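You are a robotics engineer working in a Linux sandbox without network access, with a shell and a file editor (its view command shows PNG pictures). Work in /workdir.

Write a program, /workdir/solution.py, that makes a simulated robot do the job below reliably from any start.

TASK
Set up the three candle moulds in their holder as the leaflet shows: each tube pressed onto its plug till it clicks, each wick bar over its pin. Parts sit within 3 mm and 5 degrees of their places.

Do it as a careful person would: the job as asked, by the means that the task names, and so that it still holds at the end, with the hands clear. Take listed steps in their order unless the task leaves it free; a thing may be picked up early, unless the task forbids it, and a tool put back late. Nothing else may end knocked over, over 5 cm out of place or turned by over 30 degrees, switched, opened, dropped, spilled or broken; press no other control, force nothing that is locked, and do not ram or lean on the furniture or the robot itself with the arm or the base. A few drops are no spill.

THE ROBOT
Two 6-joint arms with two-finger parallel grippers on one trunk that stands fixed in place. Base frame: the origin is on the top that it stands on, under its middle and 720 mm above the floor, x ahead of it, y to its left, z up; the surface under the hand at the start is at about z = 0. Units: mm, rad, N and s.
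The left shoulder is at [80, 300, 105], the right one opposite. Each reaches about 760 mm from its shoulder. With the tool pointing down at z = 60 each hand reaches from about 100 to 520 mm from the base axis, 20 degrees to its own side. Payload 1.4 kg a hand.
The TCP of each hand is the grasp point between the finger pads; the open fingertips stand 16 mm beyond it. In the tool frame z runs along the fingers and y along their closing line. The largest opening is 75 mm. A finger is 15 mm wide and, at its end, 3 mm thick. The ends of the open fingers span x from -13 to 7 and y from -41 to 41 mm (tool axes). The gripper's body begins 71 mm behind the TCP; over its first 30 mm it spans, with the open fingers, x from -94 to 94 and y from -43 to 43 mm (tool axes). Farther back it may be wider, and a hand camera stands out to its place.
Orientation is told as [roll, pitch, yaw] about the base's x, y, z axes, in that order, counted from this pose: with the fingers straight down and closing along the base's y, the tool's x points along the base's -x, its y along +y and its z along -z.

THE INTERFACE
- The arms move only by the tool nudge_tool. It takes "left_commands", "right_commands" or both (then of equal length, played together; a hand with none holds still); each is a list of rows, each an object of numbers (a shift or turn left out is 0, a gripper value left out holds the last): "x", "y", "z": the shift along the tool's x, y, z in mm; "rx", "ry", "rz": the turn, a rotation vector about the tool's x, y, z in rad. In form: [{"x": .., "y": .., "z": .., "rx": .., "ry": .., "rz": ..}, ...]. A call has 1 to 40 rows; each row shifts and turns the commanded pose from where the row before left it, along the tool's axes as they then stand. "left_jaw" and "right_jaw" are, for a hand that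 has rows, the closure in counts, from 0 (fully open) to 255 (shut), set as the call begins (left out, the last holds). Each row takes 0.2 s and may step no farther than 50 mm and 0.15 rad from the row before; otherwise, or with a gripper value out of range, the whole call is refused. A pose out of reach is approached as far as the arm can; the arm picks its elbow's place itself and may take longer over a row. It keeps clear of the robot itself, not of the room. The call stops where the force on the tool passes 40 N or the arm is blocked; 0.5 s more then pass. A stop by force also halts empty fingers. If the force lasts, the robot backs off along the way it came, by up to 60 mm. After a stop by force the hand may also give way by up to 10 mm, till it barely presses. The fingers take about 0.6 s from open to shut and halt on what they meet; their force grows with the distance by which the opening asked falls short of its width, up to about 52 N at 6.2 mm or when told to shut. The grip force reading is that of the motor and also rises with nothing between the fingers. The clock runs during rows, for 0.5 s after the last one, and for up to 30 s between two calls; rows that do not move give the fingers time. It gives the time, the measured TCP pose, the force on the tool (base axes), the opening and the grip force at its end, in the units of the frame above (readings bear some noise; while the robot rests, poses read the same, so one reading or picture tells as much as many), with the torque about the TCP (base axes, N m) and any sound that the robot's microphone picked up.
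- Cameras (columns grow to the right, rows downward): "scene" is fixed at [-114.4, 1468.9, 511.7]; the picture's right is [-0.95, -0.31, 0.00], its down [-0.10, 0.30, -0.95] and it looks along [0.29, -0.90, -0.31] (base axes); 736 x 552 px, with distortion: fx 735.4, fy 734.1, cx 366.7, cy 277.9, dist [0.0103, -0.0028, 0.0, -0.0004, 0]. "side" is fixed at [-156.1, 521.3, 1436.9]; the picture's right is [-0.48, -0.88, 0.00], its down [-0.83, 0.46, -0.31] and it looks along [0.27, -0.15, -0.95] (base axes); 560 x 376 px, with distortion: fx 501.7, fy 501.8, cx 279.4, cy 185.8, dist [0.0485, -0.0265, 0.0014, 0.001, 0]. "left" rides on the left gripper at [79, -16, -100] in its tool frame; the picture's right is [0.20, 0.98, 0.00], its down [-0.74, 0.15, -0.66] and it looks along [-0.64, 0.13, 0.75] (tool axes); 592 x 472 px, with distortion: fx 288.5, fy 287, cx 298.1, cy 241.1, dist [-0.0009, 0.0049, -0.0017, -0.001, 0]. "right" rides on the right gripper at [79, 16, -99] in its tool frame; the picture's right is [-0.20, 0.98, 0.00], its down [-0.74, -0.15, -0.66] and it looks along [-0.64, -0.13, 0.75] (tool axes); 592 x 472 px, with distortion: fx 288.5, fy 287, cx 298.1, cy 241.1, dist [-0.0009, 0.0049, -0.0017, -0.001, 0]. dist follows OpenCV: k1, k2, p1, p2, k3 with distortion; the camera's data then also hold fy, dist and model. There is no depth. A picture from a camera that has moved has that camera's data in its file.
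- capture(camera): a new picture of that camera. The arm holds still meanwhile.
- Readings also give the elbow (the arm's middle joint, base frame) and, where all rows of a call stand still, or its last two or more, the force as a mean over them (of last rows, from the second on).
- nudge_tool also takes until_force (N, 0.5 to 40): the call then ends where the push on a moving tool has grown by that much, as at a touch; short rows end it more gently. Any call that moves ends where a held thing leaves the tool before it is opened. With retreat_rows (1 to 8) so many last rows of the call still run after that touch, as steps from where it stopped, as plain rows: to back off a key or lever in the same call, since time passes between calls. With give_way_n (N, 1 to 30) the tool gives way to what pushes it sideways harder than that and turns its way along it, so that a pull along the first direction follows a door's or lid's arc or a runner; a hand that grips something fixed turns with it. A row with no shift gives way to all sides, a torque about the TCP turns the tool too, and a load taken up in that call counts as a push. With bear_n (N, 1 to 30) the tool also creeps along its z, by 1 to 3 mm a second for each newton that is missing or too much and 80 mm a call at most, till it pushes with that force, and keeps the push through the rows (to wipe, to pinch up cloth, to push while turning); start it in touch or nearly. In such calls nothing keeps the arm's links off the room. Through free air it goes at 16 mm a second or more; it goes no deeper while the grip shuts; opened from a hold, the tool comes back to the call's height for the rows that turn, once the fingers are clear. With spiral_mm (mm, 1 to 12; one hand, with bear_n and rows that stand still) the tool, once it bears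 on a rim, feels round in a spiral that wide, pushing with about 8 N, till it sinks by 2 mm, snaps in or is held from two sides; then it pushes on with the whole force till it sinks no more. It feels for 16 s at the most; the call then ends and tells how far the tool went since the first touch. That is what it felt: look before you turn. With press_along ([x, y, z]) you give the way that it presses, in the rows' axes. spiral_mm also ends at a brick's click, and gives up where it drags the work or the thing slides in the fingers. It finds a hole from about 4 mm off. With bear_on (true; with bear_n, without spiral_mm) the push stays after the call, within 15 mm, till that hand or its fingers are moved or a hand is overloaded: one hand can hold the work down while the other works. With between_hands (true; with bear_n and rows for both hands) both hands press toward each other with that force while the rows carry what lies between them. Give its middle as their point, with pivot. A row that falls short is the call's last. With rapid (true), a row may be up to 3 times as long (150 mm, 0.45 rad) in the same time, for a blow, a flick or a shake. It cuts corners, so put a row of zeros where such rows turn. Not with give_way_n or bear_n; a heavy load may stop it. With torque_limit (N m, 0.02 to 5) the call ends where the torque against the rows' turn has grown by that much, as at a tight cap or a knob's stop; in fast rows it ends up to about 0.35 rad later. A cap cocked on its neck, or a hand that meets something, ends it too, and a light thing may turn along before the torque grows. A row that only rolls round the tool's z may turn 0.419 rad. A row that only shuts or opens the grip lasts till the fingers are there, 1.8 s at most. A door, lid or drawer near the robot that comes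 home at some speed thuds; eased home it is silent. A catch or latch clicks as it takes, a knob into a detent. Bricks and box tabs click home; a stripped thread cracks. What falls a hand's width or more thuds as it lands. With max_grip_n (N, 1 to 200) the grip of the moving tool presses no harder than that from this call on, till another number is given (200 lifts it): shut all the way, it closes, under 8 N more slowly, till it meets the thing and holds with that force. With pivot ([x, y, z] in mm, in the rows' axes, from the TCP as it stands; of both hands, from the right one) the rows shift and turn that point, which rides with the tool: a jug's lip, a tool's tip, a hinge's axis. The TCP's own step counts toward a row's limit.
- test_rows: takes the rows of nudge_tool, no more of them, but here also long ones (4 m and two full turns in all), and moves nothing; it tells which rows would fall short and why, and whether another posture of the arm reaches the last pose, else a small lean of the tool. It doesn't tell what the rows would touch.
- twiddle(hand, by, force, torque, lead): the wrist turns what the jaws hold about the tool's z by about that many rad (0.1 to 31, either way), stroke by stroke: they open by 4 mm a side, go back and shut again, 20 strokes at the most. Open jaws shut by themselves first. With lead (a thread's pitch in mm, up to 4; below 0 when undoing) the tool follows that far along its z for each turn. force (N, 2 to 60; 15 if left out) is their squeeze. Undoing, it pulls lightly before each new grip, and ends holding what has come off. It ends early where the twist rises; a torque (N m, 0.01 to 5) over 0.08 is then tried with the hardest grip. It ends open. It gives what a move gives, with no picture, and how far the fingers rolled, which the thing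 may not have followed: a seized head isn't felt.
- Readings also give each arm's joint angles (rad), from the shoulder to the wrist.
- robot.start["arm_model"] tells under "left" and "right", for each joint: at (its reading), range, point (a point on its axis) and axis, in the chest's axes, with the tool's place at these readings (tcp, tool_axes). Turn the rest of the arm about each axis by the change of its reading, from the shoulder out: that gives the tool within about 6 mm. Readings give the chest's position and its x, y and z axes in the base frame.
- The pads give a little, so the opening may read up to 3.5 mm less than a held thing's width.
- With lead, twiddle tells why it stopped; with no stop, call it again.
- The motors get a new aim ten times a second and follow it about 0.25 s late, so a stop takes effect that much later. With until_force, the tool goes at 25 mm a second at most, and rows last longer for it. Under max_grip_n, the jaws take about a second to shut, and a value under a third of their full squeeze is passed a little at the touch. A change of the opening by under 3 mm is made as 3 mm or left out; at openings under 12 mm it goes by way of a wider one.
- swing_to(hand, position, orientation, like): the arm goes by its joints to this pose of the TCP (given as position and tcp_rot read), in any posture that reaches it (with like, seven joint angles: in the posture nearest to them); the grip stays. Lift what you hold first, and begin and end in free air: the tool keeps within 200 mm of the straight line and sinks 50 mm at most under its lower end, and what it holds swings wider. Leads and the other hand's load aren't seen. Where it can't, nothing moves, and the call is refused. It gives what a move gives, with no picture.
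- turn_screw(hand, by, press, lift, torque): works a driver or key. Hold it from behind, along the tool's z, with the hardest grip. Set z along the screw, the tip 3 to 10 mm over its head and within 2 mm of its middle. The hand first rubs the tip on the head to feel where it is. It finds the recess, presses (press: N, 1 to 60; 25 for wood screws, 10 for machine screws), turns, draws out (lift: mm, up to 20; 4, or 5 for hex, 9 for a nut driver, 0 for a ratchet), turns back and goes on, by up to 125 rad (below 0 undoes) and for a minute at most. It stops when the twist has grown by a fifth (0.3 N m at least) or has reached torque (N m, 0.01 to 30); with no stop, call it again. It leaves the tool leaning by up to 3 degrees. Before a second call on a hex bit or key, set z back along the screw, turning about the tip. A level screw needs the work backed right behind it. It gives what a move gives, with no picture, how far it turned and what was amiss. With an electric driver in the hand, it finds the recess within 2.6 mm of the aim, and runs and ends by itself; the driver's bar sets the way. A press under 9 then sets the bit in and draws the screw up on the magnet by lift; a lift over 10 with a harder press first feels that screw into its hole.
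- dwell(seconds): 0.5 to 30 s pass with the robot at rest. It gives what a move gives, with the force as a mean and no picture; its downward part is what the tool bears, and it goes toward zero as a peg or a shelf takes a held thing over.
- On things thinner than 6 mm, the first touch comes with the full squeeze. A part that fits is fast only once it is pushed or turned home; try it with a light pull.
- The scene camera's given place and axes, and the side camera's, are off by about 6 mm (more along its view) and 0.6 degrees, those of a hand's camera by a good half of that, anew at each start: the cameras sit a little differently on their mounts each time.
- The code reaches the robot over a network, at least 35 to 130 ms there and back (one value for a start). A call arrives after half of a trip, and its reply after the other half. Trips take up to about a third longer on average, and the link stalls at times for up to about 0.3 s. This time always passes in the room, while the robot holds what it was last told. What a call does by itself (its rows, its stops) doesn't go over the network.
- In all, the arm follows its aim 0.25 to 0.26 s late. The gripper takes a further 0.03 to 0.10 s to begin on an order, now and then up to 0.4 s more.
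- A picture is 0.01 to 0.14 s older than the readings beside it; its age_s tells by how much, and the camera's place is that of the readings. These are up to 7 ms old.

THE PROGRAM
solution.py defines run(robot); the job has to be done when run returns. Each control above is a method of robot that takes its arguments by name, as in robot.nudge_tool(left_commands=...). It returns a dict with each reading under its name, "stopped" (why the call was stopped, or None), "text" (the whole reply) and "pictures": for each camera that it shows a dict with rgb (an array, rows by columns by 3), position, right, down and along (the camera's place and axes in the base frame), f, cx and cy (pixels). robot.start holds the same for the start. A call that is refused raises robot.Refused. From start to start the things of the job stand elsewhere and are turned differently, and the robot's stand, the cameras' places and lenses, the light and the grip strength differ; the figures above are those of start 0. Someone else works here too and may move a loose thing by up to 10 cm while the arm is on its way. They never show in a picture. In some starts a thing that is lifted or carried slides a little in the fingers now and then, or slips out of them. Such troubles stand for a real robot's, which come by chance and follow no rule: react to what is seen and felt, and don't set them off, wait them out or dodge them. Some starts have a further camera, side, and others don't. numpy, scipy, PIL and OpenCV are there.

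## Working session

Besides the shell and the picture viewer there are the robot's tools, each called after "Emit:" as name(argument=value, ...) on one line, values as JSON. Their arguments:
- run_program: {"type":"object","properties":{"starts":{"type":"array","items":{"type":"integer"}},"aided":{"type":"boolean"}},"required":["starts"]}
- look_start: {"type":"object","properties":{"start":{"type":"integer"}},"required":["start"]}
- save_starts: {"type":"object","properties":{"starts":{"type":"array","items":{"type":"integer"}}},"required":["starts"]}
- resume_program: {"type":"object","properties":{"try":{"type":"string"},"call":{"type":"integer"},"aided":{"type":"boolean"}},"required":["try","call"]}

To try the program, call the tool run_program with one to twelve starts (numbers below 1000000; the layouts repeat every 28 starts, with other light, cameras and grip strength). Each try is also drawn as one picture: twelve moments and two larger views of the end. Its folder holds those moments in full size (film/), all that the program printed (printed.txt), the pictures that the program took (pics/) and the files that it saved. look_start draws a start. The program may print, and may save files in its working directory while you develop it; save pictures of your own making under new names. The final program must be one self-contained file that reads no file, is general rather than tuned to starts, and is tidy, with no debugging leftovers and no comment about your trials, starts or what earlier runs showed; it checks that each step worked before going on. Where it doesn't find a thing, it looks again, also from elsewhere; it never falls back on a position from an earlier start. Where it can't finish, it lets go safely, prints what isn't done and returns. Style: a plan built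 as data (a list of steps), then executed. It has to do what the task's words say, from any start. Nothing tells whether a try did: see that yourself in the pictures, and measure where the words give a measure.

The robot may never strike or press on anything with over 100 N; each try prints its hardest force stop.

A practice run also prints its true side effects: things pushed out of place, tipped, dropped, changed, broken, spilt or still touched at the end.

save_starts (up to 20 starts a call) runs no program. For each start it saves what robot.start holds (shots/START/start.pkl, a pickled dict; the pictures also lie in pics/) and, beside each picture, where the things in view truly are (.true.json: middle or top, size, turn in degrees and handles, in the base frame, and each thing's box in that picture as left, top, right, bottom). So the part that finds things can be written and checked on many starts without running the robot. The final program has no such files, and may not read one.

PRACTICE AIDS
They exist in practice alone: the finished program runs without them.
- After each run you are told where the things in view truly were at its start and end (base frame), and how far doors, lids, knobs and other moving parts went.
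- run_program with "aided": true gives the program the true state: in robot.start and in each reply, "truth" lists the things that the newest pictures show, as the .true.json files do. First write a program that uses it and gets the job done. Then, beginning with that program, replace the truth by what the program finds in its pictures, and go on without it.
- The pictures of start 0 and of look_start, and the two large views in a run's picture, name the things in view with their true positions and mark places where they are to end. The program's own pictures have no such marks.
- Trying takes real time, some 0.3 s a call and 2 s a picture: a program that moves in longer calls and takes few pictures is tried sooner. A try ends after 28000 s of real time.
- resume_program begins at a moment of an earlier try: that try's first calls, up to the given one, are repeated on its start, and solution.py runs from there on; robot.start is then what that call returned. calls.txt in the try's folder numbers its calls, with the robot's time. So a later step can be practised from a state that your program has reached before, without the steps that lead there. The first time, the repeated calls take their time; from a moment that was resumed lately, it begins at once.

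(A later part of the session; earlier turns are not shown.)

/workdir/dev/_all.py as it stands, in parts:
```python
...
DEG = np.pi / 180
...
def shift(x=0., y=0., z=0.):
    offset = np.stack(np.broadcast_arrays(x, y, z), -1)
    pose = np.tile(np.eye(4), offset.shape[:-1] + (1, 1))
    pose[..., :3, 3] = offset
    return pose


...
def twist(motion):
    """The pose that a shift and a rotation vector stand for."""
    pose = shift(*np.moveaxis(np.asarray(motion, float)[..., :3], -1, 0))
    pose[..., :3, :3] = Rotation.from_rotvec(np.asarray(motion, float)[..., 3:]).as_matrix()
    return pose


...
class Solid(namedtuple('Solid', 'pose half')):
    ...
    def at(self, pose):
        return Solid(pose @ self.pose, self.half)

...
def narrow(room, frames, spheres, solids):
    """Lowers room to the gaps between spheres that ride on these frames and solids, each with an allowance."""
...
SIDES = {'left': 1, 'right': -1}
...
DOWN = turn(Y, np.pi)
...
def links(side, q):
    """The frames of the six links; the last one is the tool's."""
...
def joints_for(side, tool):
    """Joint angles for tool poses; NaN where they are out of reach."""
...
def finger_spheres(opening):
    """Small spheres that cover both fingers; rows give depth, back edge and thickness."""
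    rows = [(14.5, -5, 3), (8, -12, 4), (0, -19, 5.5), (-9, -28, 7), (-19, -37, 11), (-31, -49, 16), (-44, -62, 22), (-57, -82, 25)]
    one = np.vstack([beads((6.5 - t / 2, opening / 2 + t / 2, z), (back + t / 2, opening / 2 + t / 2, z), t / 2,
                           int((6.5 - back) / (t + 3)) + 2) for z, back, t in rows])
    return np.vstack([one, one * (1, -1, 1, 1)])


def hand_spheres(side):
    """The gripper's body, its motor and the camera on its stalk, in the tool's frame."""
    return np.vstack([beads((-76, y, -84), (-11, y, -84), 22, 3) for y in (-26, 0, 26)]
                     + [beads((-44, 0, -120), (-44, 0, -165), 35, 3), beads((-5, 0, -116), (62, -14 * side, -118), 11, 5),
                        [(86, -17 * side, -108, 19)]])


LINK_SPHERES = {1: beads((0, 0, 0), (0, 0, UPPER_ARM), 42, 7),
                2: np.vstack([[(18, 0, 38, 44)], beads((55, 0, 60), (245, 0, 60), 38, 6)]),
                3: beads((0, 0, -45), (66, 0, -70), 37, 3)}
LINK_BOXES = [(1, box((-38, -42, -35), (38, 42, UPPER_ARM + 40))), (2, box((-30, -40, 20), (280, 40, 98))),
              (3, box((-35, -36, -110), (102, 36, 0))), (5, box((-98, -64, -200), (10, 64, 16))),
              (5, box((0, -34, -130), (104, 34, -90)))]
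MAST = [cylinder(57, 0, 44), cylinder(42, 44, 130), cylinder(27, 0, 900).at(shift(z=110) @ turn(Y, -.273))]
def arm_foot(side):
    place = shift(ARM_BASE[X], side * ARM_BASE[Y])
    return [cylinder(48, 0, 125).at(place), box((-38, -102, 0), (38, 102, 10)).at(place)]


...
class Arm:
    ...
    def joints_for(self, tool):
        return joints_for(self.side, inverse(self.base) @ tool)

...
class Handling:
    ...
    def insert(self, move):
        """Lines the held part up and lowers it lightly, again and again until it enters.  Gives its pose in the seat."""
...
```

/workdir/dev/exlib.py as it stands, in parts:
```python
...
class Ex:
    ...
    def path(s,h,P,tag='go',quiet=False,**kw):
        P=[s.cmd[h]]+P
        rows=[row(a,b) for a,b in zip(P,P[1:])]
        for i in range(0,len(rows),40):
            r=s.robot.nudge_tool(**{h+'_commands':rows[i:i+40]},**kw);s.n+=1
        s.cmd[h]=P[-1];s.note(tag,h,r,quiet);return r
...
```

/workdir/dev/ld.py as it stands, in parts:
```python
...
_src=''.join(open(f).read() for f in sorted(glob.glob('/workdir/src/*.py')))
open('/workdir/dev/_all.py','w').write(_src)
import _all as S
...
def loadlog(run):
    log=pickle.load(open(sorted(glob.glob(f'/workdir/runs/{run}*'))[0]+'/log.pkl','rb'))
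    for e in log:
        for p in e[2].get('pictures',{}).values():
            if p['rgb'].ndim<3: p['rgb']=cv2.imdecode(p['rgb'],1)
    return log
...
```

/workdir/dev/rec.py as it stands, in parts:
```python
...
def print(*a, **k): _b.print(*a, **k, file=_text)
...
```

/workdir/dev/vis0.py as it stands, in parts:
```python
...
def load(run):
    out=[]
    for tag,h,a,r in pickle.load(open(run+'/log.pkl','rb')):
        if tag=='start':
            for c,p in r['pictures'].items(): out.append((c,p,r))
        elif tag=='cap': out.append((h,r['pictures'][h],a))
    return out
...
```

View /workdir/pics/a.png

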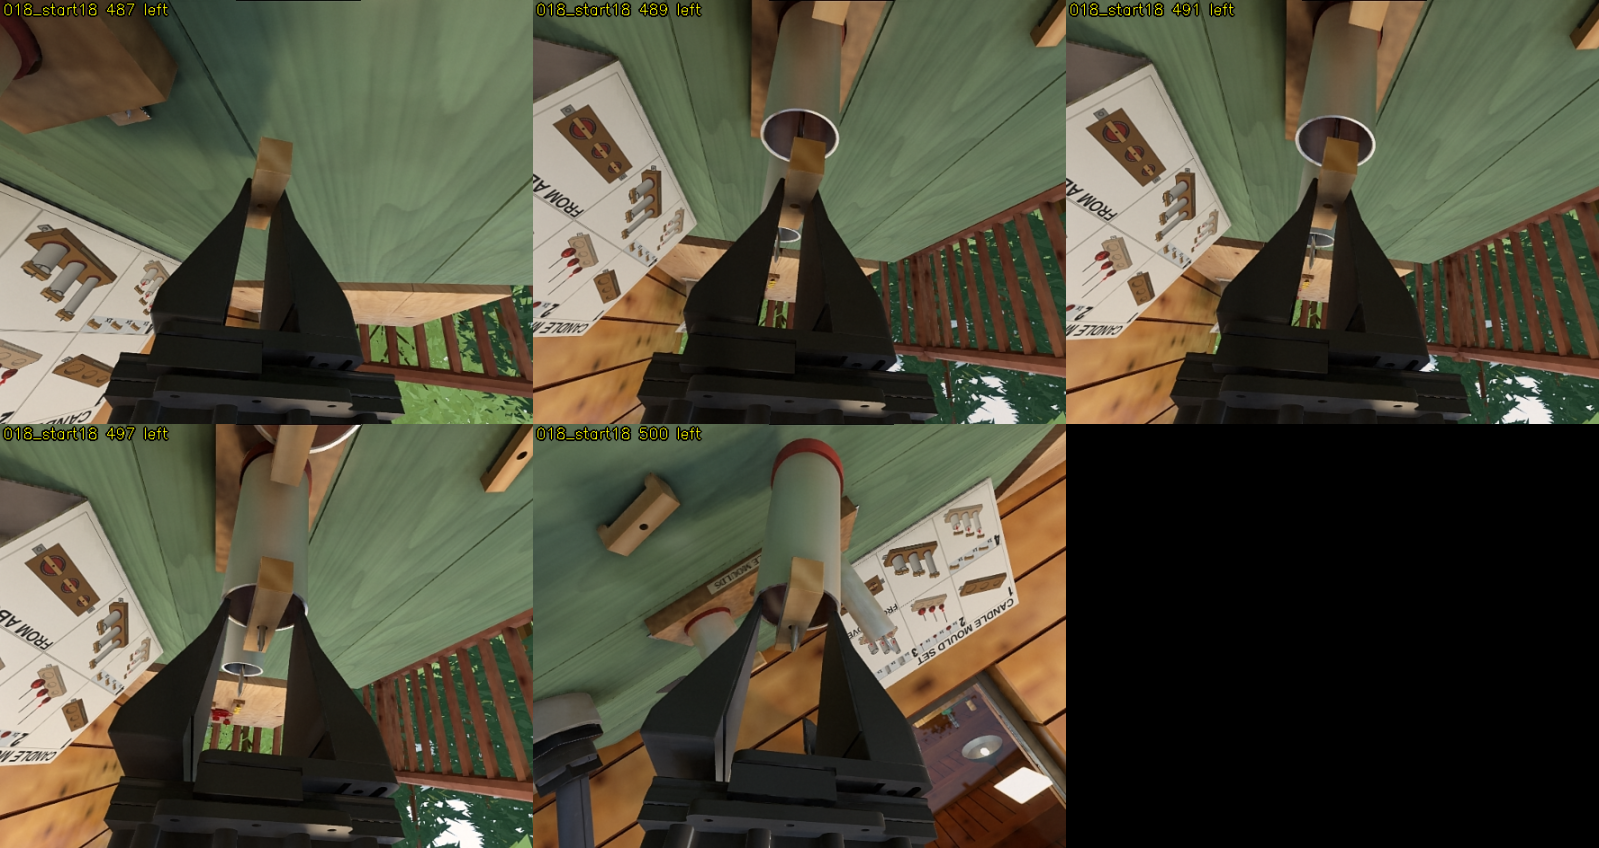

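```bash
cd /workdir && export OMP_NUM_THREADS=1; grep -n -B14 -A6 "farther" runs/018_start17/dbg.txt | head -60; tail -20 runs/018_start17/calls.txt | cut -c1-200
```

```text
193-368 move middle tube right w 46.0 hold [-2.    0.   23.46] 30 from [  81.35 -660.83   50.  ] to [ 281.18 -255.75   77.  ] True (14, 14)
194-    see middle tube 0.96 18.6 [ 1.08  0.08 -0.15  0.2   0.32 -0.  ]
195-    see middle tube 0.94 19.0 [-1.89 -0.59  0.04 -0.01 -0.13 -0.  ]
196-    opening 44.8 grip 51.5
197-    held middle tube 0.95 11.4 [ 0.46  0.09 -0.38 -0.17 -0.33  0.09]
198-    held middle tube 0.94 11.3 [-0.24 -0.09  0.43 -0.1   0.24  0.06]
199-    held middle tube 0.9 10.5 [-0.17 -0.04  0.27 -0.    0.23  0.  ]
200-    see middle plug 0.88 26.0 [-0.76  1.09  0.49 -0.06  0.04  0.06]
201-    hover [-0.32 -0.95 14.45]
202-387    tap [0 0] [-1.4   0.    3.58] entry 10.0 [-0.1 -1.1  1.7]
203-388    press 4 [-1.66 -1.56  0.69 -0.23  0.47  0.21] [1.7 1.6 4.6] 
204-389    press 8 [-2.35 -1.26  0.09 -0.23  0.47  0.5 ] [-0.7 -0.8  6.9] 
205-390    press 12 [-3.08 -1.57 -1.28 -0.43  0.82  0.33] [ 0.  -1.3 10.6] 
206-391    press 16 [-4.04 -1.32 -2.54 -0.5   1.23  0.42] [ 0.8 -1.1 14.7] 
207:393 Trouble in the step "press the middle tube onto its plug": row 1 steps farther than a row can; nothing moved
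208:393 Trouble in the step "press the middle tube onto its plug": row 1 steps farther than a row can; nothing moved
209:393 Trouble in the step "press the middle tube onto its plug": row 1 steps farther than a row can; nothing moved
210:393 Trouble in the step "press the middle tube onto its plug": row 1 steps farther than a row can; nothing moved
211:393 Trouble in the step "press the middle tube onto its plug": row 1 steps farther than a row can; nothing moved
212:393 Trouble in the step "press the middle tube onto its plug": row 1 steps farther than a row can; nothing moved
213:393 Trouble in the step "press the middle tube onto its plug": row 1 steps farther than a row can; nothing moved
214:393 Trouble in the step "press the middle tube onto its plug": row 1 steps farther than a row can; nothing moved
215-394 Trouble in the step "move the hands clear": the right arm was stopped: out of reach
216-Not done: press the middle tube onto its plug; press the slim tube onto its plug; lay the long bar over its pin; lay the middle bar over its pin; lay the short bar over its pin; check the stout mould; check the middle mould; check the slim mould
375 706.6 s nudge_tool
376 708.4 s nudge_tool
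377 710.0 s nudge_tool
378 710.1 s capture
379 718.8 s nudge_tool
380 718.9 s capture
381 721.8 s nudge_tool
382 721.8 s capture
383 723.2 s nudge_tool
384 724.4 s nudge_tool
385 725.8 s nudge_tool
386 727.8 s nudge_tool
387 729.2 s nudge_tool
388 730.5 s nudge_tool
389 731.9 s nudge_tool
390 733.3 s nudge_tool
391 734.1 s nudge_tool
392 735.9 s nudge_tool
393 738.8 s nudge_tool
394 744.3 s nudge_tool
```

```bash
cd /workdir && export OMP_NUM_THREADS=1; cat > /tmp/t.py <<'E'
import sys;sys.path.insert(0,'/workdir/dev')
from ld import *
log=loadlog('018_start17')
for i in range(386,len(log)):
    n,k,r=log[i]
    print(i,n,[ (np.round([row[a] for a in 'xyz'],1).tolist(), np.round([row['r'+a] for a in 'xyz'],3).tolist()) for row in k.get('right_commands',[])][:3], len(k.get('right_commands',[])))
    if 'right_position' in r: print('    ',r['right_position'],r['right_tcp_rot'],np.array(r['right_joint angles'])/DEG,r['right_ft_force'],r['stopped'], r['text'][:200].replace('\n',' | '))
E
python3 /tmp/t.py
```

```text
386 nudge_tool [([6.5, 1.4, 3.8], [-0.006, 0.016, 0.003]), ([0.6, 1.7, 2.1], [-0.004, 0.0, -0.007]), ([1.1, 0.2, 2.1], [-0.001, -0.0, -0.001])] 7
     [278.8, -252.5, 106.2] [0.017, -0.542, 0.506] [  6.88 -29.22   0.   132.81  47.5   77.92 -19.19] [-0.1, -1.1, 1.7] None clock: 727.8 | left_position: [157.1, 467.1, 240.2] | left_tcp_rot: [-0.005, -0.454, 1.054] | left_ft_force: [0.0, 0.3, 0.3] | left_torque: [0.0, 0.01, 0.0] | left_opening: 75.0 | left_gripper_force: 0.0 | left_joi
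387 nudge_tool [([4.6, 0.5, 1.0], [-0.002, 0.017, 0.005]), ([4.6, 0.5, 1.0], [-0.002, 0.017, 0.005]), ([4.6, 0.5, 1.0], [-0.003, 0.017, 0.005])] 4
     [278.1, -254.1, 103.3] [0.014, -0.541, 0.506] [  6.59 -29.28   0.   133.61  46.98  77.92 -19.48] [1.7, 1.6, 4.6] None clock: 729.2 | left_position: [157.1, 467.1, 240.2] | left_tcp_rot: [-0.005, -0.454, 1.054] | left_ft_force: [-1.0, 0.3, -0.1] | left_torque: [-0.02, -0.02, 0.0] | left_opening: 75.0 | left_gripper_force: 0.0 | lef
388 nudge_tool [([3.5, 0.8, 0.8], [-0.003, 0.014, 0.003]), ([3.5, 0.8, 0.8], [-0.003, 0.014, 0.003]), ([3.5, 0.8, 0.8], [-0.003, 0.014, 0.003])] 4
     [277.4, -253.8, 102.7] [0.014, -0.541, 0.511] [  6.82 -29.51   0.   133.73  46.98  77.92 -19.6 ] [-0.7, -0.8, 6.9] None clock: 730.5 | left_position: [157.1, 467.1, 240.2] | left_tcp_rot: [-0.005, -0.454, 1.054] | left_ft_force: [-0.5, 0.7, -0.7] | left_torque: [-0.02, 0.01, 0.01] | left_opening: 75.0 | left_gripper_force: 0.0 | lef
389 nudge_tool [([3.5, 0.8, 0.8], [-0.003, 0.014, 0.003]), ([3.4, 0.8, 0.8], [-0.003, 0.014, 0.003]), ([3.4, 0.8, 0.8], [-0.003, 0.014, 0.003])] 4
     [276.8, -254.0, 101.3] [0.014, -0.534, 0.508] [  6.88 -29.28   0.   133.79  46.98  78.09 -19.42] [0.0, -1.3, 10.6] None clock: 731.9 | left_position: [157.1, 467.1, 240.2] | left_tcp_rot: [-0.005, -0.454, 1.054] | left_ft_force: [0.5, -0.2, -0.1] | left_torque: [0.0, 0.02, 0.01] | left_opening: 75.0 | left_gripper_force: 0.0 | left_
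390 nudge_tool [([3.4, 0.8, 0.8], [-0.003, 0.014, 0.003]), ([3.4, 0.8, 0.8], [-0.003, 0.014, 0.003]), ([3.4, 0.8, 0.8], [-0.003, 0.014, 0.003])] 4
     [276.0, -253.7, 100.0] [0.017, -0.527, 0.508] [  6.88 -29.11   0.   133.9   47.1   78.21 -19.42] [0.8, -1.1, 14.7] None clock: 733.3 | left_position: [157.1, 467.1, 240.2] | left_tcp_rot: [-0.005, -0.454, 1.054] | left_ft_force: [0.0, 0.2, -0.2] | left_torque: [-0.01, 0.02, 0.01] | left_opening: 75.0 | left_gripper_force: 0.0 | left
391 nudge_tool [([3.4, 0.7, 0.8], [-0.003, 0.014, 0.003]), ([3.4, 0.7, 0.8], [-0.003, 0.014, 0.003]), ([3.4, 0.7, 0.7], [-0.003, 0.014, 0.003])] 4
     [276.0, -253.7, 100.0] [0.017, -0.527, 0.508] [  6.99 -29.11   0.   133.9   47.1   78.21 -19.42] [1.4, -0.8, 15.4] None clock: 734.1 | left_position: [157.1, 467.1, 240.2] | left_tcp_rot: [-0.005, -0.454, 1.054] | left_ft_force: [0.3, -0.1, 0.5] | left_torque: [-0.02, 0.0, -0.01] | left_opening: 75.0 | left_gripper_force: 0.1 | left
392 nudge_tool [([0.0, -0.0, -0.0], [-0.0, -0.0, 0.0]), ([0.0, -0.0, -0.0], [-0.0, -0.0, 0.0]), ([0.0, -0.0, -0.0], [-0.0, -0.0, 0.0])] 5
     [242.2, -260.0, 72.7] [0.073, -0.36, 0.478] [  6.99 -26.99   0.   136.82  52.2   79.01 -19.42] [0.9, -0.6, 0.6] None clock: 735.9 | left_position: [157.1, 467.1, 240.2] | left_tcp_rot: [-0.005, -0.454, 1.054] | left_ft_force: [0.0, -0.1, 0.5] | left_mean force: [0.15, -0.29, 0.08] | left_torque: [-0.06, 0.02, 0.0] | left_openin
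393 nudge_tool [([29.2, 11.6, -5.9], [-0.042, 0.12, 0.027]), ([-6.2, 0.9, -14.1], [-0.013, 0.037, 0.008]), ([-7.0, 2.2, -20.9], [-0.0, 0.0, 0.0])] 23
     [242.0, -260.0, 72.5] [0.073, -0.36, 0.478] [  6.99 -26.99   0.   136.82  52.2   79.01 -19.42] [1.4, -0.1, 1.6] None clock: 738.8 | left_position: [157.1, 467.1, 240.2] | left_tcp_rot: [-0.005, -0.454, 1.054] | left_ft_force: [0.2, -0.3, 0.4] | left_torque: [-0.01, 0.02, 0.01] | left_opening: 75.0 | left_gripper_force: 0.1 | left
394 nudge_tool [([-6.9, -0.4, -10.0], [0.003, -0.008, -0.002]), ([-8.3, 1.1, -19.6], [-0.002, 0.005, 0.001]), ([-6.9, 1.9, -21.0], [-0.0, 0.0, 0.0])] 23
     [153.5, -469.2, 241.4] [-0.035, -0.449, -1.044] [-59.3  -23.89   0.    96.49  81.7   92.19   0.52] [0.6, 1.7, -4.3] None clock: 744.3 | left_position: [157.1, 467.1, 240.2] | left_tcp_rot: [-0.005, -0.454, 1.054] | left_ft_force: [0.3, -0.4, 0.3] | left_torque: [0.01, -0.01, -0.01] | left_opening: 75.0 | left_gripper_force: 0.1 | lef
```

```bash
cd /workdir && export OMP_NUM_THREADS=1; cat > /tmp/t.py <<'E'
import sys;sys.path.insert(0,'/workdir/dev')
from ld import *
log=loadlog('018_start17')
for i in (390,391,393,394):
    n,k,r=log[i]
    print(i,[l for l in r['text'].split('\n') if not l.startswith(('left_','right_','chest'))], [x for x in r if not x.startswith(('left_','right_','chest'))])
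import glob,collections
for f in sorted(glob.glob('runs/01[5-8]*/log.pkl')):
    log=pickle.load(open(f,'rb'))
    for i,(n,k,r) in enumerate(log):
        if n=='nudge_tool':
            t=[l for l in r['text'].split('\n') if not l.startswith(('left_','right_','chest','clock','heard'))]
            if t: print(f[5:-8],i,t)
E
python3 /tmp/t.py | cut -c1-420 | head -60
```

```text
390 ['clock: 733.3', "right joints allow a turn about the tool's z of: [0.0, -1.745]"] ['stopped', 'text', 'clock', "right joints allow a turn about the tool's z of", 'pictures']
391 ['clock: 734.1', "right hand out of reach, approached as far as the arm can: row 1 (row 1: the arm would meet the robot's body; short by 3.0 mm and 0.017 rad)", "right joints allow a turn about the tool's z of: [0.0, -1.745]"] ['stopped', 'text', 'clock', 'right hand out of reach, approached as far as the arm can', "right joints allow a turn about the tool's z of", 'pictures']
393 ['clock: 738.8', "right hand out of reach, approached as far as the arm can: row 1 (row 1: the arm would meet the robot's body; short by 32.0 mm and 0.122 rad)", "right joints allow a turn about the tool's z of: [0.0, -1.745]"] ['stopped', 'text', 'clock', 'right hand out of reach, approached as far as the arm can', "right joints allow a turn about the tool's z of", 'pictures']
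394 ['clock: 744.3', "right joints allow a turn about the tool's z of: [2.269, -2.269]"] ['stopped', 'text', 'clock', "right joints allow a turn about the tool's z of", 'pictures']
015_start0 2 ["left joints allow a turn about the tool's z of: [2.094, -2.094]"]
015_start0 3 ["left joints allow a turn about the tool's z of: [2.269, -2.269]"]
015_start0 5 ["right joints allow a turn about the tool's z of: [2.094, -2.094]"]
015_start0 6 ["right joints allow a turn about the tool's z of: [2.269, -2.269]"]
015_start0 9 ["left joints allow a turn about the tool's z of: [2.269, -2.269]"]
015_start0 11 ["left joints allow a turn about the tool's z of: [2.269, -2.269]"]
015_start0 13 ["left joints allow a turn about the tool's z of: [2.269, -2.269]"]
015_start0 15 ["right joints allow a turn about the tool's z of: [2.269, -2.269]"]
015_start0 17 ["right joints allow a turn about the tool's z of: [2.269, -2.269]"]
015_start0 19 ["right joints allow a turn about the tool's z of: [2.269, -2.269]"]
015_start0 21 ["left joints allow a turn about the tool's z of: [2.269, -2.269]"]
015_start0 22 ["right joints allow a turn about the tool's z of: [2.269, -2.269]"]
015_start0 23 ["left joints allow a turn about the tool's z of: [4.014, -0.349]"]
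015_start0 25 ["left joints allow a turn about the tool's z of: [4.014, -0.349]"]
015_start0 27 ["left joints allow a turn about the tool's z of: [4.014, -0.349]"]
015_start0 29 ["left joints allow a turn about the tool's z of: [2.269, -2.269]"]
015_start0 30 ["right joints allow a turn about the tool's z of: [1.047, -3.142]"]
015_start0 32 ["right joints allow a turn about the tool's z of: [0.349, -1.047]"]
015_start0 34 ["right joints allow a turn about the tool's z of: [3.142, -1.047]"]
015_start0 36 ["right joints allow a turn about the tool's z of: [0.349, -3.665]"]
015_start0 38 ["right joints allow a turn about the tool's z of: [0.524, -3.491]"]
015_start0 40 ["right joints allow a turn about the tool's z of: [2.269, -2.269]"]
015_start0 41 ["left joints allow a turn about the tool's z of: [0.0, -4.189]"]
015_start0 43 ["left joints allow a turn about the tool's z of: [3.84, -0.349]"]
015_start0 45 ["left joints allow a turn about the tool's z of: [0.175, -4.014]"]
015_start0 46 ["left joints allow a turn about the tool's z of: [0.175, -4.014]"]
015_start0 48 ["left joints allow a turn about the tool's z of: [3.316, -0.873]"]
015_start0 50 ["left joints allow a turn about the tool's z of: [1.92, -2.269]"]
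015_start0 52 ["left joints allow a turn about the tool's z of: [1.92, -2.269]"]
015_start0 53 ["left joints allow a turn about the tool's z of: [1.92, -2.269]"]
015_start0 55 ["left joints allow a turn about the tool's z of: [1.92, -2.269]"]
015_start0 57 ["left joints allow a turn about the tool's z of: [1.92, -2.269]"]
015_start0 58 ["left joints allow a turn about the tool's z of: [1.92, -2.269]"]
015_start0 59 ["left joints allow a turn about the tool's z of: [1.92, -2.269]"]
015_start0 61 ["left joints allow a turn about the tool's z of: [0.524, -3.665]"]
015_start0 63 ["left joints allow a turn about the tool's z of: [0.524, -3.665]"]
015_start0 65 ["left joints allow a turn about the tool's z of: [0.524, -3.665]"]
015_start0 66 ["left joints allow a turn about the tool's z of: [0.524, -3.665]"]
015_start0 67 ["left joints allow a turn about the tool's z of: [0.524, -3.665]"]
015_start0 68 ["left joints allow a turn about the tool's z of: [0.524, -3.665]"]
015_start0 69 ["left joints allow a turn about the tool's z of: [0.524, -3.665]"]
015_start0 70 ["left joints allow a turn about the tool's z of: [0.524, -3.665]"]
015_start0 71 ["left joints allow a turn about the tool's z of: [0.524, -3.665]"]
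015_start0 73 ["left joints allow a turn about the tool's z of: [2.094, -2.094]"]
015_start0 74 ["left joints allow a turn about the tool's z of: [1.745, -2.443]"]
015_start0 75 ["left joints allow a turn about the tool's z of: [1.745, -2.443]"]
015_start0 77 ["left joints allow a turn about the tool's z of: [1.571, -2.793]"]
015_start0 78 ["left joints allow a turn about the tool's z of: [1.571, -2.793]"]
015_start0 80 ["left joints allow a turn about the tool's z of: [1.571, -2.793]"]
015_start0 82 ["left joints allow a turn about the tool's z of: [1.571, -2.618]"]
015_start0 83 ["left joints allow a turn about the tool's z of: [1.571, -2.618]"]
015_start0 84 ["left joints allow a turn about the tool's z of: [1.571, -2.618]"]
015_start0 86 ["left joints allow a turn about the tool's z of: [1.222, -3.142]"]
015_start0 88 ["left joints allow a turn about the tool's z of: [1.047, -3.142]"]
015_start0 90 ["left joints allow a turn about the tool's z of: [1.047, -3.142]"]
015_start0 91 ["left joints allow a turn about the tool's z of: [1.047, -3.142]"]Traceback (most recent call last):
  File "/tmp/t.py", line 13, in <module>
    if t: print(f[5:-8],i,t)
          ~~~~~^^^^^^^^^^^^^
BrokenPipeError: [Errno 32] Broken pipe
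```

```bash
cd /workdir && export OMP_NUM_THREADS=1; cat > /tmp/t.py <<'E'
import sys;sys.path.insert(0,'/workdir/dev')
from ld import *
import glob,collections
J=[]
for f in sorted(glob.glob('runs/0*/log.pkl')):
    log=pickle.load(open(f,'rb'))
    for i,(n,k,r) in enumerate(log):
        if n=='nudge_tool':
            t=[l for l in r['text'].split('\n') if not l.startswith(('left_','right_','chest','clock','heard')) and 'allow a turn' not in l]
            if t: print(f[5:-8],i,t)
            for s in ('left','right'):
                if s+'_jaw' in k and k[s+'_jaw']<255: J.append((f[5:-8],i,75*(1-k[s+'_jaw']/255),r[s+'_opening'],log[i-1][2].get(s+'_opening',-1), r[s+'_gripper_force']))
d=np.array([j[3]-j[2] for j in J]);print(len(d),np.percentile(d,[0,1,5,25,50,75,95,99,100]))
for j in J:
    if abs(j[3]-j[2])>1.0: print(j)
E
python3 /tmp/t.py | cut -c1-330 | head -80
```

```text
Traceback (most recent call last):
  File "/tmp/t.py", line 7, in <module>
    for i,(n,k,r) in enumerate(log):
          ^^^^^^^
ValueError: too many values to unpack (expected 3)
```

```bash
cd /workdir && export OMP_NUM_THREADS=1; sed -i "s#runs/0\*/log.pkl#runs/01*/log.pkl#" /tmp/t.py; python3 /tmp/t.py | cut -c1-330 | head -80
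```

```text
010_start2 49 ['right hand out of reach, approached as far as the arm can: row 2 (row 2: joint 4 at its end (1 is at the shoulder); short by 5.0 mm and 0.052 rad)']
010_start3 45 ['right hand out of reach, approached as far as the arm can: row 21 (row 21: joint 4 at its end (1 is at the shoulder); short by 15.0 mm and 0.105 rad)']
010_start36 31 ['left hand out of reach, approached as far as the arm can: row 16 (row 16: joint 4 at its end (1 is at the shoulder); short by 3.0 mm and 0.017 rad)']
010_start5 29 ['left hand out of reach, approached as far as the arm can: row 26 (row 26: joint 4 at its end (1 is at the shoulder); short by 7.0 mm and 0.07 rad)']
012_start4 1 ['left hand out of reach, approached as far as the arm can: row 5 (row 5: joint 4 at its end (1 is at the shoulder); short by 12.0 mm and 0.0 rad)']
016_start10 156 ['stops so far: 1', 'stopped in row 4 (right hand): the arm was blocked; the commanded pose is now the measured one']
016_start10 159 ['stops so far: 1']
016_start10 160 ['stops so far: 1']
016_start10 162 ['stops so far: 1']
016_start10 163 ['stops so far: 1']
016_start10 164 ['stops so far: 1']
016_start10 165 ['stops so far: 1']
016_start10 166 ['stops so far: 1']
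016_start10 167 ['stops so far: 1']
016_start10 168 ['stops so far: 1']
016_start10 169 ['stops so far: 1']
016_start10 171 ['stops so far: 1']
016_start10 172 ['stops so far: 1']
016_start10 174 ['stops so far: 1']
016_start10 175 ['stops so far: 1']
016_start10 176 ['stops so far: 1']
016_start10 177 ['stops so far: 1']
016_start10 179 ['stops so far: 1']
016_start10 180 ['stops so far: 1']
016_start10 181 ['stops so far: 1']
016_start10 182 ['stops so far: 1']
016_start10 183 ['stops so far: 1']
016_start10 184 ['stops so far: 1']
016_start10 186 ['stops so far: 1']
016_start10 188 ['stops so far: 1']
016_start10 190 ['stops so far: 1']
016_start10 191 ['stops so far: 1']
016_start10 192 ['stops so far: 1']
016_start10 193 ['stops so far: 1']
016_start10 194 ['stops so far: 1']
016_start10 195 ['stops so far: 1']
016_start10 196 ['stops so far: 1']
016_start10 197 ['stops so far: 1']
016_start10 198 ['stops so far: 1']
016_start10 199 ['stops so far: 2', 'stopped in row 4 (right hand): the arm was blocked; the commanded pose is now the measured one']
016_start10 202 ['stops so far: 2']
016_start10 203 ['stops so far: 2']
016_start10 205 ['stops so far: 2']
016_start10 206 ['stops so far: 2']
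016_start10 207 ['stops so far: 2']
016_start10 208 ['stops so far: 2']
016_start10 209 ['stops so far: 2']
016_start10 210 ['stops so far: 2']
016_start10 211 ['stops so far: 2']
016_start10 212 ['stops so far: 2']
016_start10 214 ['stops so far: 2']
016_start10 215 ['stops so far: 2']
016_start10 217 ['stops so far: 2']
016_start10 218 ['stops so far: 2']
016_start10 219 ['stops so far: 2']
016_start10 220 ['stops so far: 2']
016_start10 222 ['stops so far: 2']
016_start10 223 ['stops so far: 2']
016_start10 224 ['stops so far: 2']
016_start10 225 ['stops so far: 2']
016_start10 226 ['stops so far: 2']
016_start10 227 ['stops so far: 2']
016_start10 229 ['stops so far: 2']
016_start10 231 ['stops so far: 2']
016_start10 233 ['stops so far: 2']
016_start10 234 ['stops so far: 2']
016_start10 235 ['stops so far: 2']
016_start10 236 ['stops so far: 2']
016_start10 237 ['stops so far: 2']
016_start10 238 ['stops so far: 2']
016_start10 239 ['stops so far: 2']
016_start10 240 ['stops so far: 2']
016_start10 241 ['stops so far: 2']
016_start10 242 ['stops so far: 3', 'stopped in row 4 (right hand): the arm was blocked; the commanded pose is now the measured one']
016_start10 245 ['stops so far: 3']
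016_start10 246 ['stops so far: 3']
016_start10 248 ['stops so far: 3']
016_start10 249 ['stops so far: 3']
016_start10 250 ['stops so far: 3']
016_start10 251 ['stops so far: 3']Traceback (most recent call last):
  File "/tmp/t.py", line 10, in <module>
    if t: print(f[5:-8],i,t)
          ~~~~~^^^^^^^^^^^^^
BrokenPipeError: [Errno 32] Broken pipe
```

```bash
cd /workdir && export OMP_NUM_THREADS=1; sed -i "s#'clock','heard'#'clock','heard','stops so'#" /tmp/t.py; python3 /tmp/t.py | cut -c1-260 | tail -n +6 | head -60
```

```text
016_start10 156 ['stopped in row 4 (right hand): the arm was blocked; the commanded pose is now the measured one']
016_start10 199 ['stopped in row 4 (right hand): the arm was blocked; the commanded pose is now the measured one']
016_start10 242 ['stopped in row 4 (right hand): the arm was blocked; the commanded pose is now the measured one']
016_start10 285 ['stopped in row 4 (right hand): the arm was blocked; the commanded pose is now the measured one']
016_start10 327 ['stopped in row 4 (right hand): the arm was blocked; the commanded pose is now the measured one']
016_start10 369 ['stopped in row 4 (right hand): the arm was blocked; the commanded pose is now the measured one']
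016_start10 412 ['stopped in row 4 (right hand): the arm was blocked; the commanded pose is now the measured one']
016_start3 229 ['stopped in row 5 (left hand): the held thing left the tool; the commanded pose is now the measured one']
016_start3 315 ['stopped in row 4 (right hand): the arm was blocked; the commanded pose is now the measured one']
016_start3 357 ['stopped in row 4 (right hand): the arm was blocked; the commanded pose is now the measured one']
016_start3 403 ['stopped in row 4 (right hand): the arm was blocked; the commanded pose is now the measured one']
016_start3 446 ['stopped in row 4 (right hand): the arm was blocked; the commanded pose is now the measured one']
016_start7 231 ['stopped in row 4 (right hand): the arm was blocked; the commanded pose is now the measured one']
016_start7 384 ["left hand out of reach, approached as far as the arm can: row 10 (row 10: the arm would meet the robot's body; short by 3.0 mm and 0.0 rad)"]
017_start3 291 ['stopped in row 5 (right hand): the held thing left the tool; the commanded pose is now the measured one']
017_start3 330 ['stopped in row 4 (right hand): the arm was blocked; the commanded pose is now the measured one']
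018_start1 371 ['stopped in row 5 (right hand): the held thing left the tool; the commanded pose is now the measured one']
018_start17 391 ["right hand out of reach, approached as far as the arm can: row 1 (row 1: the arm would meet the robot's body; short by 3.0 mm and 0.017 rad)"]
018_start17 393 ["right hand out of reach, approached as far as the arm can: row 1 (row 1: the arm would meet the robot's body; short by 32.0 mm and 0.122 rad)"]
964 [-38.5   -1.1   -0.5   -0.16   0.     0.06   0.34   0.46   0.64]
('017_start3', 334, 60.0, 58.9, 58.9, 0.1)
('018_start1', 431, 60.0, 58.9, 58.9, 0.1)
('018_start11', 273, 60.0, 58.8, 58.8, 0.0)
('018_start12', 334, 60.0, 58.9, 58.9, 0.1)
('018_start13', 437, 60.0, 58.8, 58.8, 0.0)
('018_start15', 303, 60.0, 58.7, 58.7, 0.1)
('018_start16', 377, 60.0, 58.8, 58.8, 0.0)
('018_start18', 191, 27.058823529411768, 25.8, 25.8, 0.1)
('018_start18', 495, 37.35294117647059, 35.7, 13.3, 0.0)
('018_start18', 499, 75.0, 36.5, 35.7, 0.0)
('018_start18', 529, 36.76470588235294, 27.0, 12.9, 0.1)
('018_start22', 306, 60.0, 58.6, 58.6, 0.1)
```

```bash
cd /workdir && for s in 1 13 16 17 18 21; do echo == $s; grep -E "tap|down|check .* plug|move .* plug|hover" runs/018_start$s/dbg.txt | awk '/move/{p=/plug/} p' | cut -c1-130; done | head -150
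```

```text
== 1
79 move stout plug right w 3.0 hold [ 0.  0. 52.] 10 from [422.91 -31.21   0.  ] to [310.11  52.12  14.  ] True (12, 12)
    hover [-0.4  -0.47 13.5 ]
99    tap [0 0] [-0.08  0.22  1.6 ] entry 8.0 [0.7 1.  0.9]
    down [ 0.61 -0.79  0.12] [2.5 4.1 0.7]
  check stout plug [-0.6  -0.97  0.08  0.19  0.4   0.  ]
107 move middle plug left w 3.0 hold [ 0.  0. 82.] 40 from [591.67 426.26   0.  ] to [373.61 115.9   14.  ] True (15, 15)
    hover [ 0.41  0.26 12.97]
123    tap [0 0] [0.65 1.58 3.7 ] entry 8.0 [-0.3  0.   0.6]
    down [ 0.17 -0.71  3.85] [3.8 0.5 2.5]
    down [ 0.09 -0.74  2.84] [-0.5  2.2  5.2]
    down [1.91 0.07 3.43] [ 3.6 -1.   1.7]
    down [ 0.55 -0.63  3.55] [3.5 0.4 2.6]
    down [1.24 1.18 2.96] [ 1.4 -0.1  5.4]
    down [ 0.78 -1.16  3.52] [3.2 0.1 3.8]
    down [-0.03 -0.42  2.86] [-0.5  1.6  4.6]
    down [1.01 0.39 2.92] [1.1 0.6 4.2]
    down [ 0.02 -0.64  2.84] [1.2 0.8 4.2]
    down [0.71 0.78 2.97] [ 0.9 -0.3  4.9]
    down [1.7  0.6  3.24] [ 4.1 -0.4  2.2]
    down [-0.32 -0.94  3.04] [2.4 2.5 4.4]
    down [1.6  0.77 3.34] [ 3.8 -2.1  2. ]
    down [ 0.28 -0.86  3.44] [4.9 1.5 3.2]
  check middle plug [ 0.78  0.95  3.7   0.75 -0.99 -0.  ]
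  check middle plug [ 0.09  0.26  2.84  0.54 -0.22  0.  ]
  check middle plug [-0.16 -0.05  2.89 -0.88  0.54 -0.  ]
  check middle plug [ 0.07  0.81  3.27  1.04 -0.35  0.  ]
161 move middle plug left w 3.0 hold [ 0.  0. 82.] 10 from [373.28 116.34  17.08] to [373.61 115.9   14.  ] True (13, 13)
    hover [ 1.93 -0.57 13.27]
178    tap [0 0] [-0.84  0.53 -0.02] entry 8.0 [ 1.2 -0.4  1.4]
    down [-0.84  0.43 -0.41] [-4.   1.6 -0.2]
  check middle plug [ 0.27  1.53  0.37  1.11 -0.32  0.  ]
185 move slim plug left w 3.0 hold [  0.   0. 112.] 20 from [409.62 297.85   0.  ] to [433.58 176.13  14.  ] True (14, 14)
    hover [-3.    0.04 10.53]
204    tap [0 0] [-0.9   0.88  7.25] entry 8.0 [ 4.  -1.   2.9]
    hover [ 2.05  0.12 14.34]
210    tap [0 0] [ 0.54 -0.21  2.34] entry 8.0 [ 3.5 -1.5  2.5]
    down [0.35 0.26 1.45] [-0.3  0.   3.9]
  check slim plug [-0.67  1.11  2.62  1.22 -0.43  0.  ]
  check slim plug [-0.59  0.92  2.45  1.21 -0.39  0.  ]
  check slim plug [-0.63  0.72  1.9   1.21 -0.25 -0.  ]
  check slim plug [-0.56  0.73  2.06  1.03 -0.36  0.  ]
221 move slim plug left w 3.0 hold [  0.   0. 112.] 20 from [432.57 176.28  16.26] to [433.58 176.13  14.  ] True (14, 14)
    hover [-1.02 -0.16 13.56]
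239    tap [0 0] [ 0.47 -1.45  4.75] entry 8.0 [ 2.2 -1.8  1.7]
    down [ 0.72  0.59 -0.26] [ 0.4  0.1 -0.3]
  check slim plug [ 0.7   0.21  0.82  0.91 -0.33  0.  ]
    hover [-1.29 -3.51 13.67]
293    tap [0 0] [-1.47 -1.    5.17] entry 10.0 [-0.3  0.1  1. ]
    hover [-0.14  0.07 15.32]
348    tap [0 0] [-0.37 -1.72  2.76] entry 10.0 [-0.4  0.6  0.4]
    hover [ 2.83 -0.47 16.54]
421    tap [0 0] [-1.93 -0.46  1.25] entry 10.0 [0.4 0.3 1.5]
    hover [ 0.57  2.53 29.28]
476    tap [0 0] [ 1.09  0.56 17.37] entry 24.0 [ 0.6 -0.6  2.2]
    down [0.19 0.52 3.15] [ 2.4 -2.2  0.6]
    hover [ 0.35 -0.57 29.04]
502    tap [0 0] [ 0.02  0.45 17.31] entry 24.0 [-1.4 -2.5  0.2]
    down [0.76 0.5  2.59] [1.8 2.8 1. ]
    hover [-1.04  0.53 27.81]
549    tap [0 0] [-1.33 -1.36 19.1 ] entry 24.0 [ 4.5 -0.2  3. ]
    down [-0.03  0.68  3.97] [ 3.5 -0.7  1.4]
== 13
53 move stout plug left w 3.0 hold [ 0.  0. 52.] 10 from [393.46 435.32   0.  ] to [308.99  52.76  14.  ] True (12, 12)
    hover [ 0.33 -0.04 13.15]
68    tap [0 0] [-0.69  0.48  0.56] entry 8.0 [0.5 0.4 0.4]
    down [-0.69  0.48  0.46] [1.6 0.6 3.5]
  check stout plug [-1.18  0.87  0.39 -0.3   0.97 -0.  ]
75 move middle plug left w 3.0 hold [ 0.  0. 82.] 30 from [529.17 458.81   0.  ] to [372.58 116.45  14.  ] True (14, 14)
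    hover [-0.07 -0.34 12.89]
94    tap [0 0] [-1.76 -1.2   0.16] entry 8.0 [1.4 0.1 2.2]
    down [0.13 0.3  0.59] [ 2.8 -1.7  0.8]
  check middle plug [ 0.79  0.74  0.75  0.92 -0.96  0.  ]
101 move slim plug left w 3.0 hold [  0.   0. 112.] 20 from [395.02 313.44   0.  ] to [432.63 176.61  14.  ] True (14, 14)
    hover [ 3.07 -1.81 13.96]
118    tap [0 0] [0.08 1.75 2.04] entry 8.0 [ 4.4 -3.4  2. ]
    down [-0.56  0.54  1.34] [ 1.1 -0.3  4.6]
  check slim plug [ 0.34  1.3   2.34  0.45 -0.37  0.  ]
  check slim plug [ 0.3   1.36  2.37  0.6  -0.24  0.  ]
  check slim plug [ 0.43  0.98  1.63  0.74 -0.59  0.  ]
  check slim plug [ 0.15  1.59  2.87  0.53 -0.22  0.  ]
129 move slim plug left w 3.0 hold [  0.   0. 112.] 20 from [431.91 177.78  16.35] to [432.63 176.61  14.  ] True (14, 14)
    hover [ 0.44 -0.96 12.22]
149    tap [0 0] [-0.24  1.05  1.12] entry 8.0 [-0.8  0.4  2.7]
    down [-0.51 -0.77  1.6 ] [ 7.4 -1.3  3.9]
  check slim plug [-1.03  1.04  2.6   0.84  0.01  0.  ]
  check slim plug [-0.94  0.86  2.48  0.27  0.04 -0.  ]
  check slim plug [-1.07  1.06  2.71  0.44  0.05  0.  ]
  check slim plug [-1.11  1.07  2.52  0.75  0.18  0.  ]
160 move slim plug left w 3.0 hold [  0.   0. 112.] 20 from [431.14 176.61  16.56] to [432.63 176.61  14.  ] True (14, 14)
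    hover [ 0.11 -0.46 12.93]
177    tap [0 0] [-0.23  0.08  2.92] entry 8.0 [ 3.9 -1.2  1.2]
    down [ 0.56 -0.42  1.41] [ 4.7 -0.8  2.1]
  check slim plug [-0.79  0.18  2.79  0.94  0.12  0.01]
  check slim plug [-0.42  0.04  2.59  0.7  -0.36  0.  ]
  check slim plug [-0.7   0.03  2.47  0.75 -0.18  0.01]
  check slim plug [-0.51 -0.08  2.38  0.47 -0.67  0.  ]
188 move slim plug left w 3.0 hold [  0.   0. 112.] 20 from [432.17 176.21  16.53] to [432.63 176.61  14.  ] True (14, 14)
    hover [ 0.16 -0.02 13.46]
209    tap [0 0] [0.11 0.49 3.46] entry 8.0 [ 4.2 -1.1  1.9]
    down [0.12 0.33 1.25] [ 1.7 -0.1  5.3]
  check slim plug [-0.61  0.65  2.81  0.83  0.12  0.  ]
  check slim plug [-0.62  0.4   2.27  0.63  0.39  0.  ]
  check slim plug [-0.43  0.28  2.27  0.35  0.36 -0.  ]
  check slim plug [-0.6   0.79  2.75  0.76  0.17  0.  ]
220 move slim plug left w 3.0 hold [  0.   0. 112.] 20 from [431.83 176.56  16.51] to [432.63 176.61  14.  ] True (14, 14)
    hover [ 1.24  1.81 13.82]
238    tap [0 0] [-0.61 -0.64  1.61] entry 8.0 [ 5.3 -1.6  1.9]
    down [-0.71  0.86  0.83] [-0.2 -1.   3.8]
  check slim plug [-0.93  0.85  2.21  0.58  0.04  0.  ]
  check slim plug [-0.89  1.28  2.82  0.45 -0.15  0.  ]
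  check slim plug [-0.97  0.9   2.41  0.34  0.39 -0.  ]
  check slim plug [-0.9   0.71  2.13  0.19 -0.02  0.  ]
249 move slim plug left w 3.0 hold [  0.   0. 112.] 20 from [431.37 176.58  16.31] to [432.63 176.61  14.  ] True (14, 14)
    hover [ 0.47 -0.58 12.87]
266    tap [0 0] [1.27 1.89 3.05] entry 8.0 [ 4.4 -1.6  1.4]
    down [ 0.56 -0.25  0.24] [1.2 0.5 1.1]
  check slim plug [0.08 0.68 0.64 1.29 0.17 0.01]
    hover [-0.81  0.4  15.14]
315    tap [0 0] [ 0.56 -0.27  5.65] entry 10.0 [-0.4  0.5  1.4]
    hover [ 0.17  1.18 14.23]
373    tap [0 0] [-1.29 -1.24  1.63] entry 10.0 [0.8 0.8 0.7]
    hover [-2.19  0.63 11.67]
427    tap [0 0] [-0.35  0.32  4.57] entry 10.0 [ 3.1 -0.7  1.3]
    hover [-1.46  1.46 29.47]
501    tap [0 0] [ 1.29 -0.8  18.58] entry 24.0 [2.2 4.5 1.4]
    down [-1.17  0.76  5.15] [1.6 3.1 1.1]
    down [-0.87  0.4   2.13] [3.5 3.5 1.1]
    hover [-0.42 -0.29 28.42]
551    tap [0 0] [-0.11  0.02 19.21] entry 24.0 [ 3.4 -2.   2. ]
    down [0.28 0.22 1.18] [ 3.7 -2.2  1.4]
    hover [-0.2   0.57 28.93]
580    tap [0 0] [-0.42 -1.37 17.39] entry 24.0 [ 4.6 -0.1  2.7]
    down [0.65 0.26 1.37] [ 2.8 -0.6  1.8]
== 16
53 move stout plug left w 3.0 hold [ 0.  0. 52.] 40 from [604.17 414.48   0.  ] to [311.09 121.86  14.  ] True (14, 14)
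    hover [ 0.81 -0.64 13.94]
72    tap [0 0] [-0.27 -0.51  3.68] entry 8.0 [-0.6  1.6  3. ]
    down [0.64 0.8  3.49] [-1.4  0.   6.1]
    down [0.77 0.68 3.49] [-1.4  1.   6.7]
    down [0.67 0.88 3.59] [-0.1  0.5  7.2]
    down [-0.05 -0.84  3.68] [0.5 4.  7.9]
    down [0.57 0.58 3.49] [-1.1  0.8  6.5]
    down [-0.25 -0.74  3.78] [1.2 2.6 7.3]
    down [-0.25 -0.74  3.68] [-1.6  3.4  7.5]
    down [0.52 0.56 3.39] [-1.4  1.1  7.7]
    down [-0.39 -0.82  3.51] [0.2 4.1 6.6]
    down [0.96 0.61 3.52] [-1.9  1.2  5.2]
    down [ 0.42 -0.66  3.52] [0.6 1.9 5.8]
    down [-0.01 -0.94  3.57] [-0.9  3.7  7.6]
```

```bash
cd /workdir && export OMP_NUM_THREADS=1; cat > /tmp/t.py <<'E'
import sys;sys.path.insert(0,'/workdir/dev')
from ld import *
for run,i in (('010_start2',49),('010_start3',45),('010_start36',31),('010_start5',29),('012_start4',1),('016_start7',384)):
    log=loadlog(run);n,k,r=log[i]
    print(run,len(list(k.values())[0]),r['clock']-log[i-1][2]['clock'])
# commanded pose at the failing rows
for run,i,name,row in (('016_start7',384,'left',10),('018_start17',391,'right',1)):
    log=loadlog(run);side=SIDES[name]
    def rd(r):
        p=shift(*r[name+'_position']);p[:3,:3]=Rotation.from_euler('xyz',r[name+'_tcp_rot']).as_matrix();return p@DOWN
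    cmd=rd(log[0][2])
    for j in range(1,i+1):
        n,k,r=log[j]
        for m,x in enumerate(k.get(name+'_commands',[])):
            if j==i and m>=row: break
            cmd=cmd@twist([x[a] for a in ('x','y','z','rx','ry','rz')])
        if r.get('stopped') and name+'_commands' in k: cmd=rd(r)
    q=joints_for(side,cmd);fr=links(side,q[None]);print(run,cmd[:3,3],q/DEG,r[name+'_position'],r[name+'_opening'])
    for nm,f,sp in (('l2',fr[2],LINK_SPHERES[2]),('l3',fr[3],LINK_SPHERES[3]),('hand',fr[5],hand_spheres(side)),('fing',fr[5],finger_spheres(r[name+'_opening']))):
        out=[]
        for s in MAST+arm_foot(side)+[LINK_BOXES[0][1].at(fr[1][0])]:
            room=np.full(1,500.);narrow(room,f,sp,[(s,0)]);out.append(room[0])
        print('  ',nm,np.round(out))
E
python3 /tmp/t.py
```

```text
010_start2 5 1.1000000000000227Traceback (most recent call last):
  File "/tmp/t.py", line 5, in <module>
    print(run,len(list(k.values())[0]),r['clock']-log[i-1][2]['clock'])
                                                  ~~~~~~~~~~~^^^^^^^^^
KeyError: 'clock'
```

```bash
cd /workdir && export OMP_NUM_THREADS=1; sed -i "s/r\['clock'\]-log\[i-1\]\[2\]\['clock'\]/r['clock'],[e[2].get('clock') for e in log[i-3:i+2]]/" /tmp/t.py; python3 /tmp/t.py
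```

```text
010_start2 5 148.3 [138.2, None, 147.2, 148.3]
010_start3 29 128.2 [None, 123.1, None, 128.2]
010_start36 19 68.8 [None, 62.5, None, 68.8]
010_start5 30 64.6 [None, 56.8, None, 64.6]
012_start4 11 1.6 [0.0, 1.6]
016_start7 11 755.0 [None, 751.8, None, 755.0, 757.5]
016_start7 [45.02 81.81 54.23] [ 97.9  -17.75 135.17  49.96 108.3   62.56] [45.4, 82.8, 58.5] 75.0
   l2 [223. 147.  79. 178. 260. -42.]
   l3 [162.  76.   6. 157. 222. 136.]
   hand [ 74.  14.  29. 112. 126. 103.]
   fing [ -5.  -8.   8. 105.  88.  87.]
018_start17 [ 229.88 -262.81   66.83] [  6.96 -26.7  137.6   54.23  79.43 -19.15] [276.0, -253.7, 100.0] 44.8
   l2 [356. 310. 244. 172. 282. -42.]
   l3 [337. 307. 315. 145. 248. 125.]
   hand [269. 264. 281.   7. 118.  -1.]
   fing [259. 263. 278.  96. 126.  76.]
```

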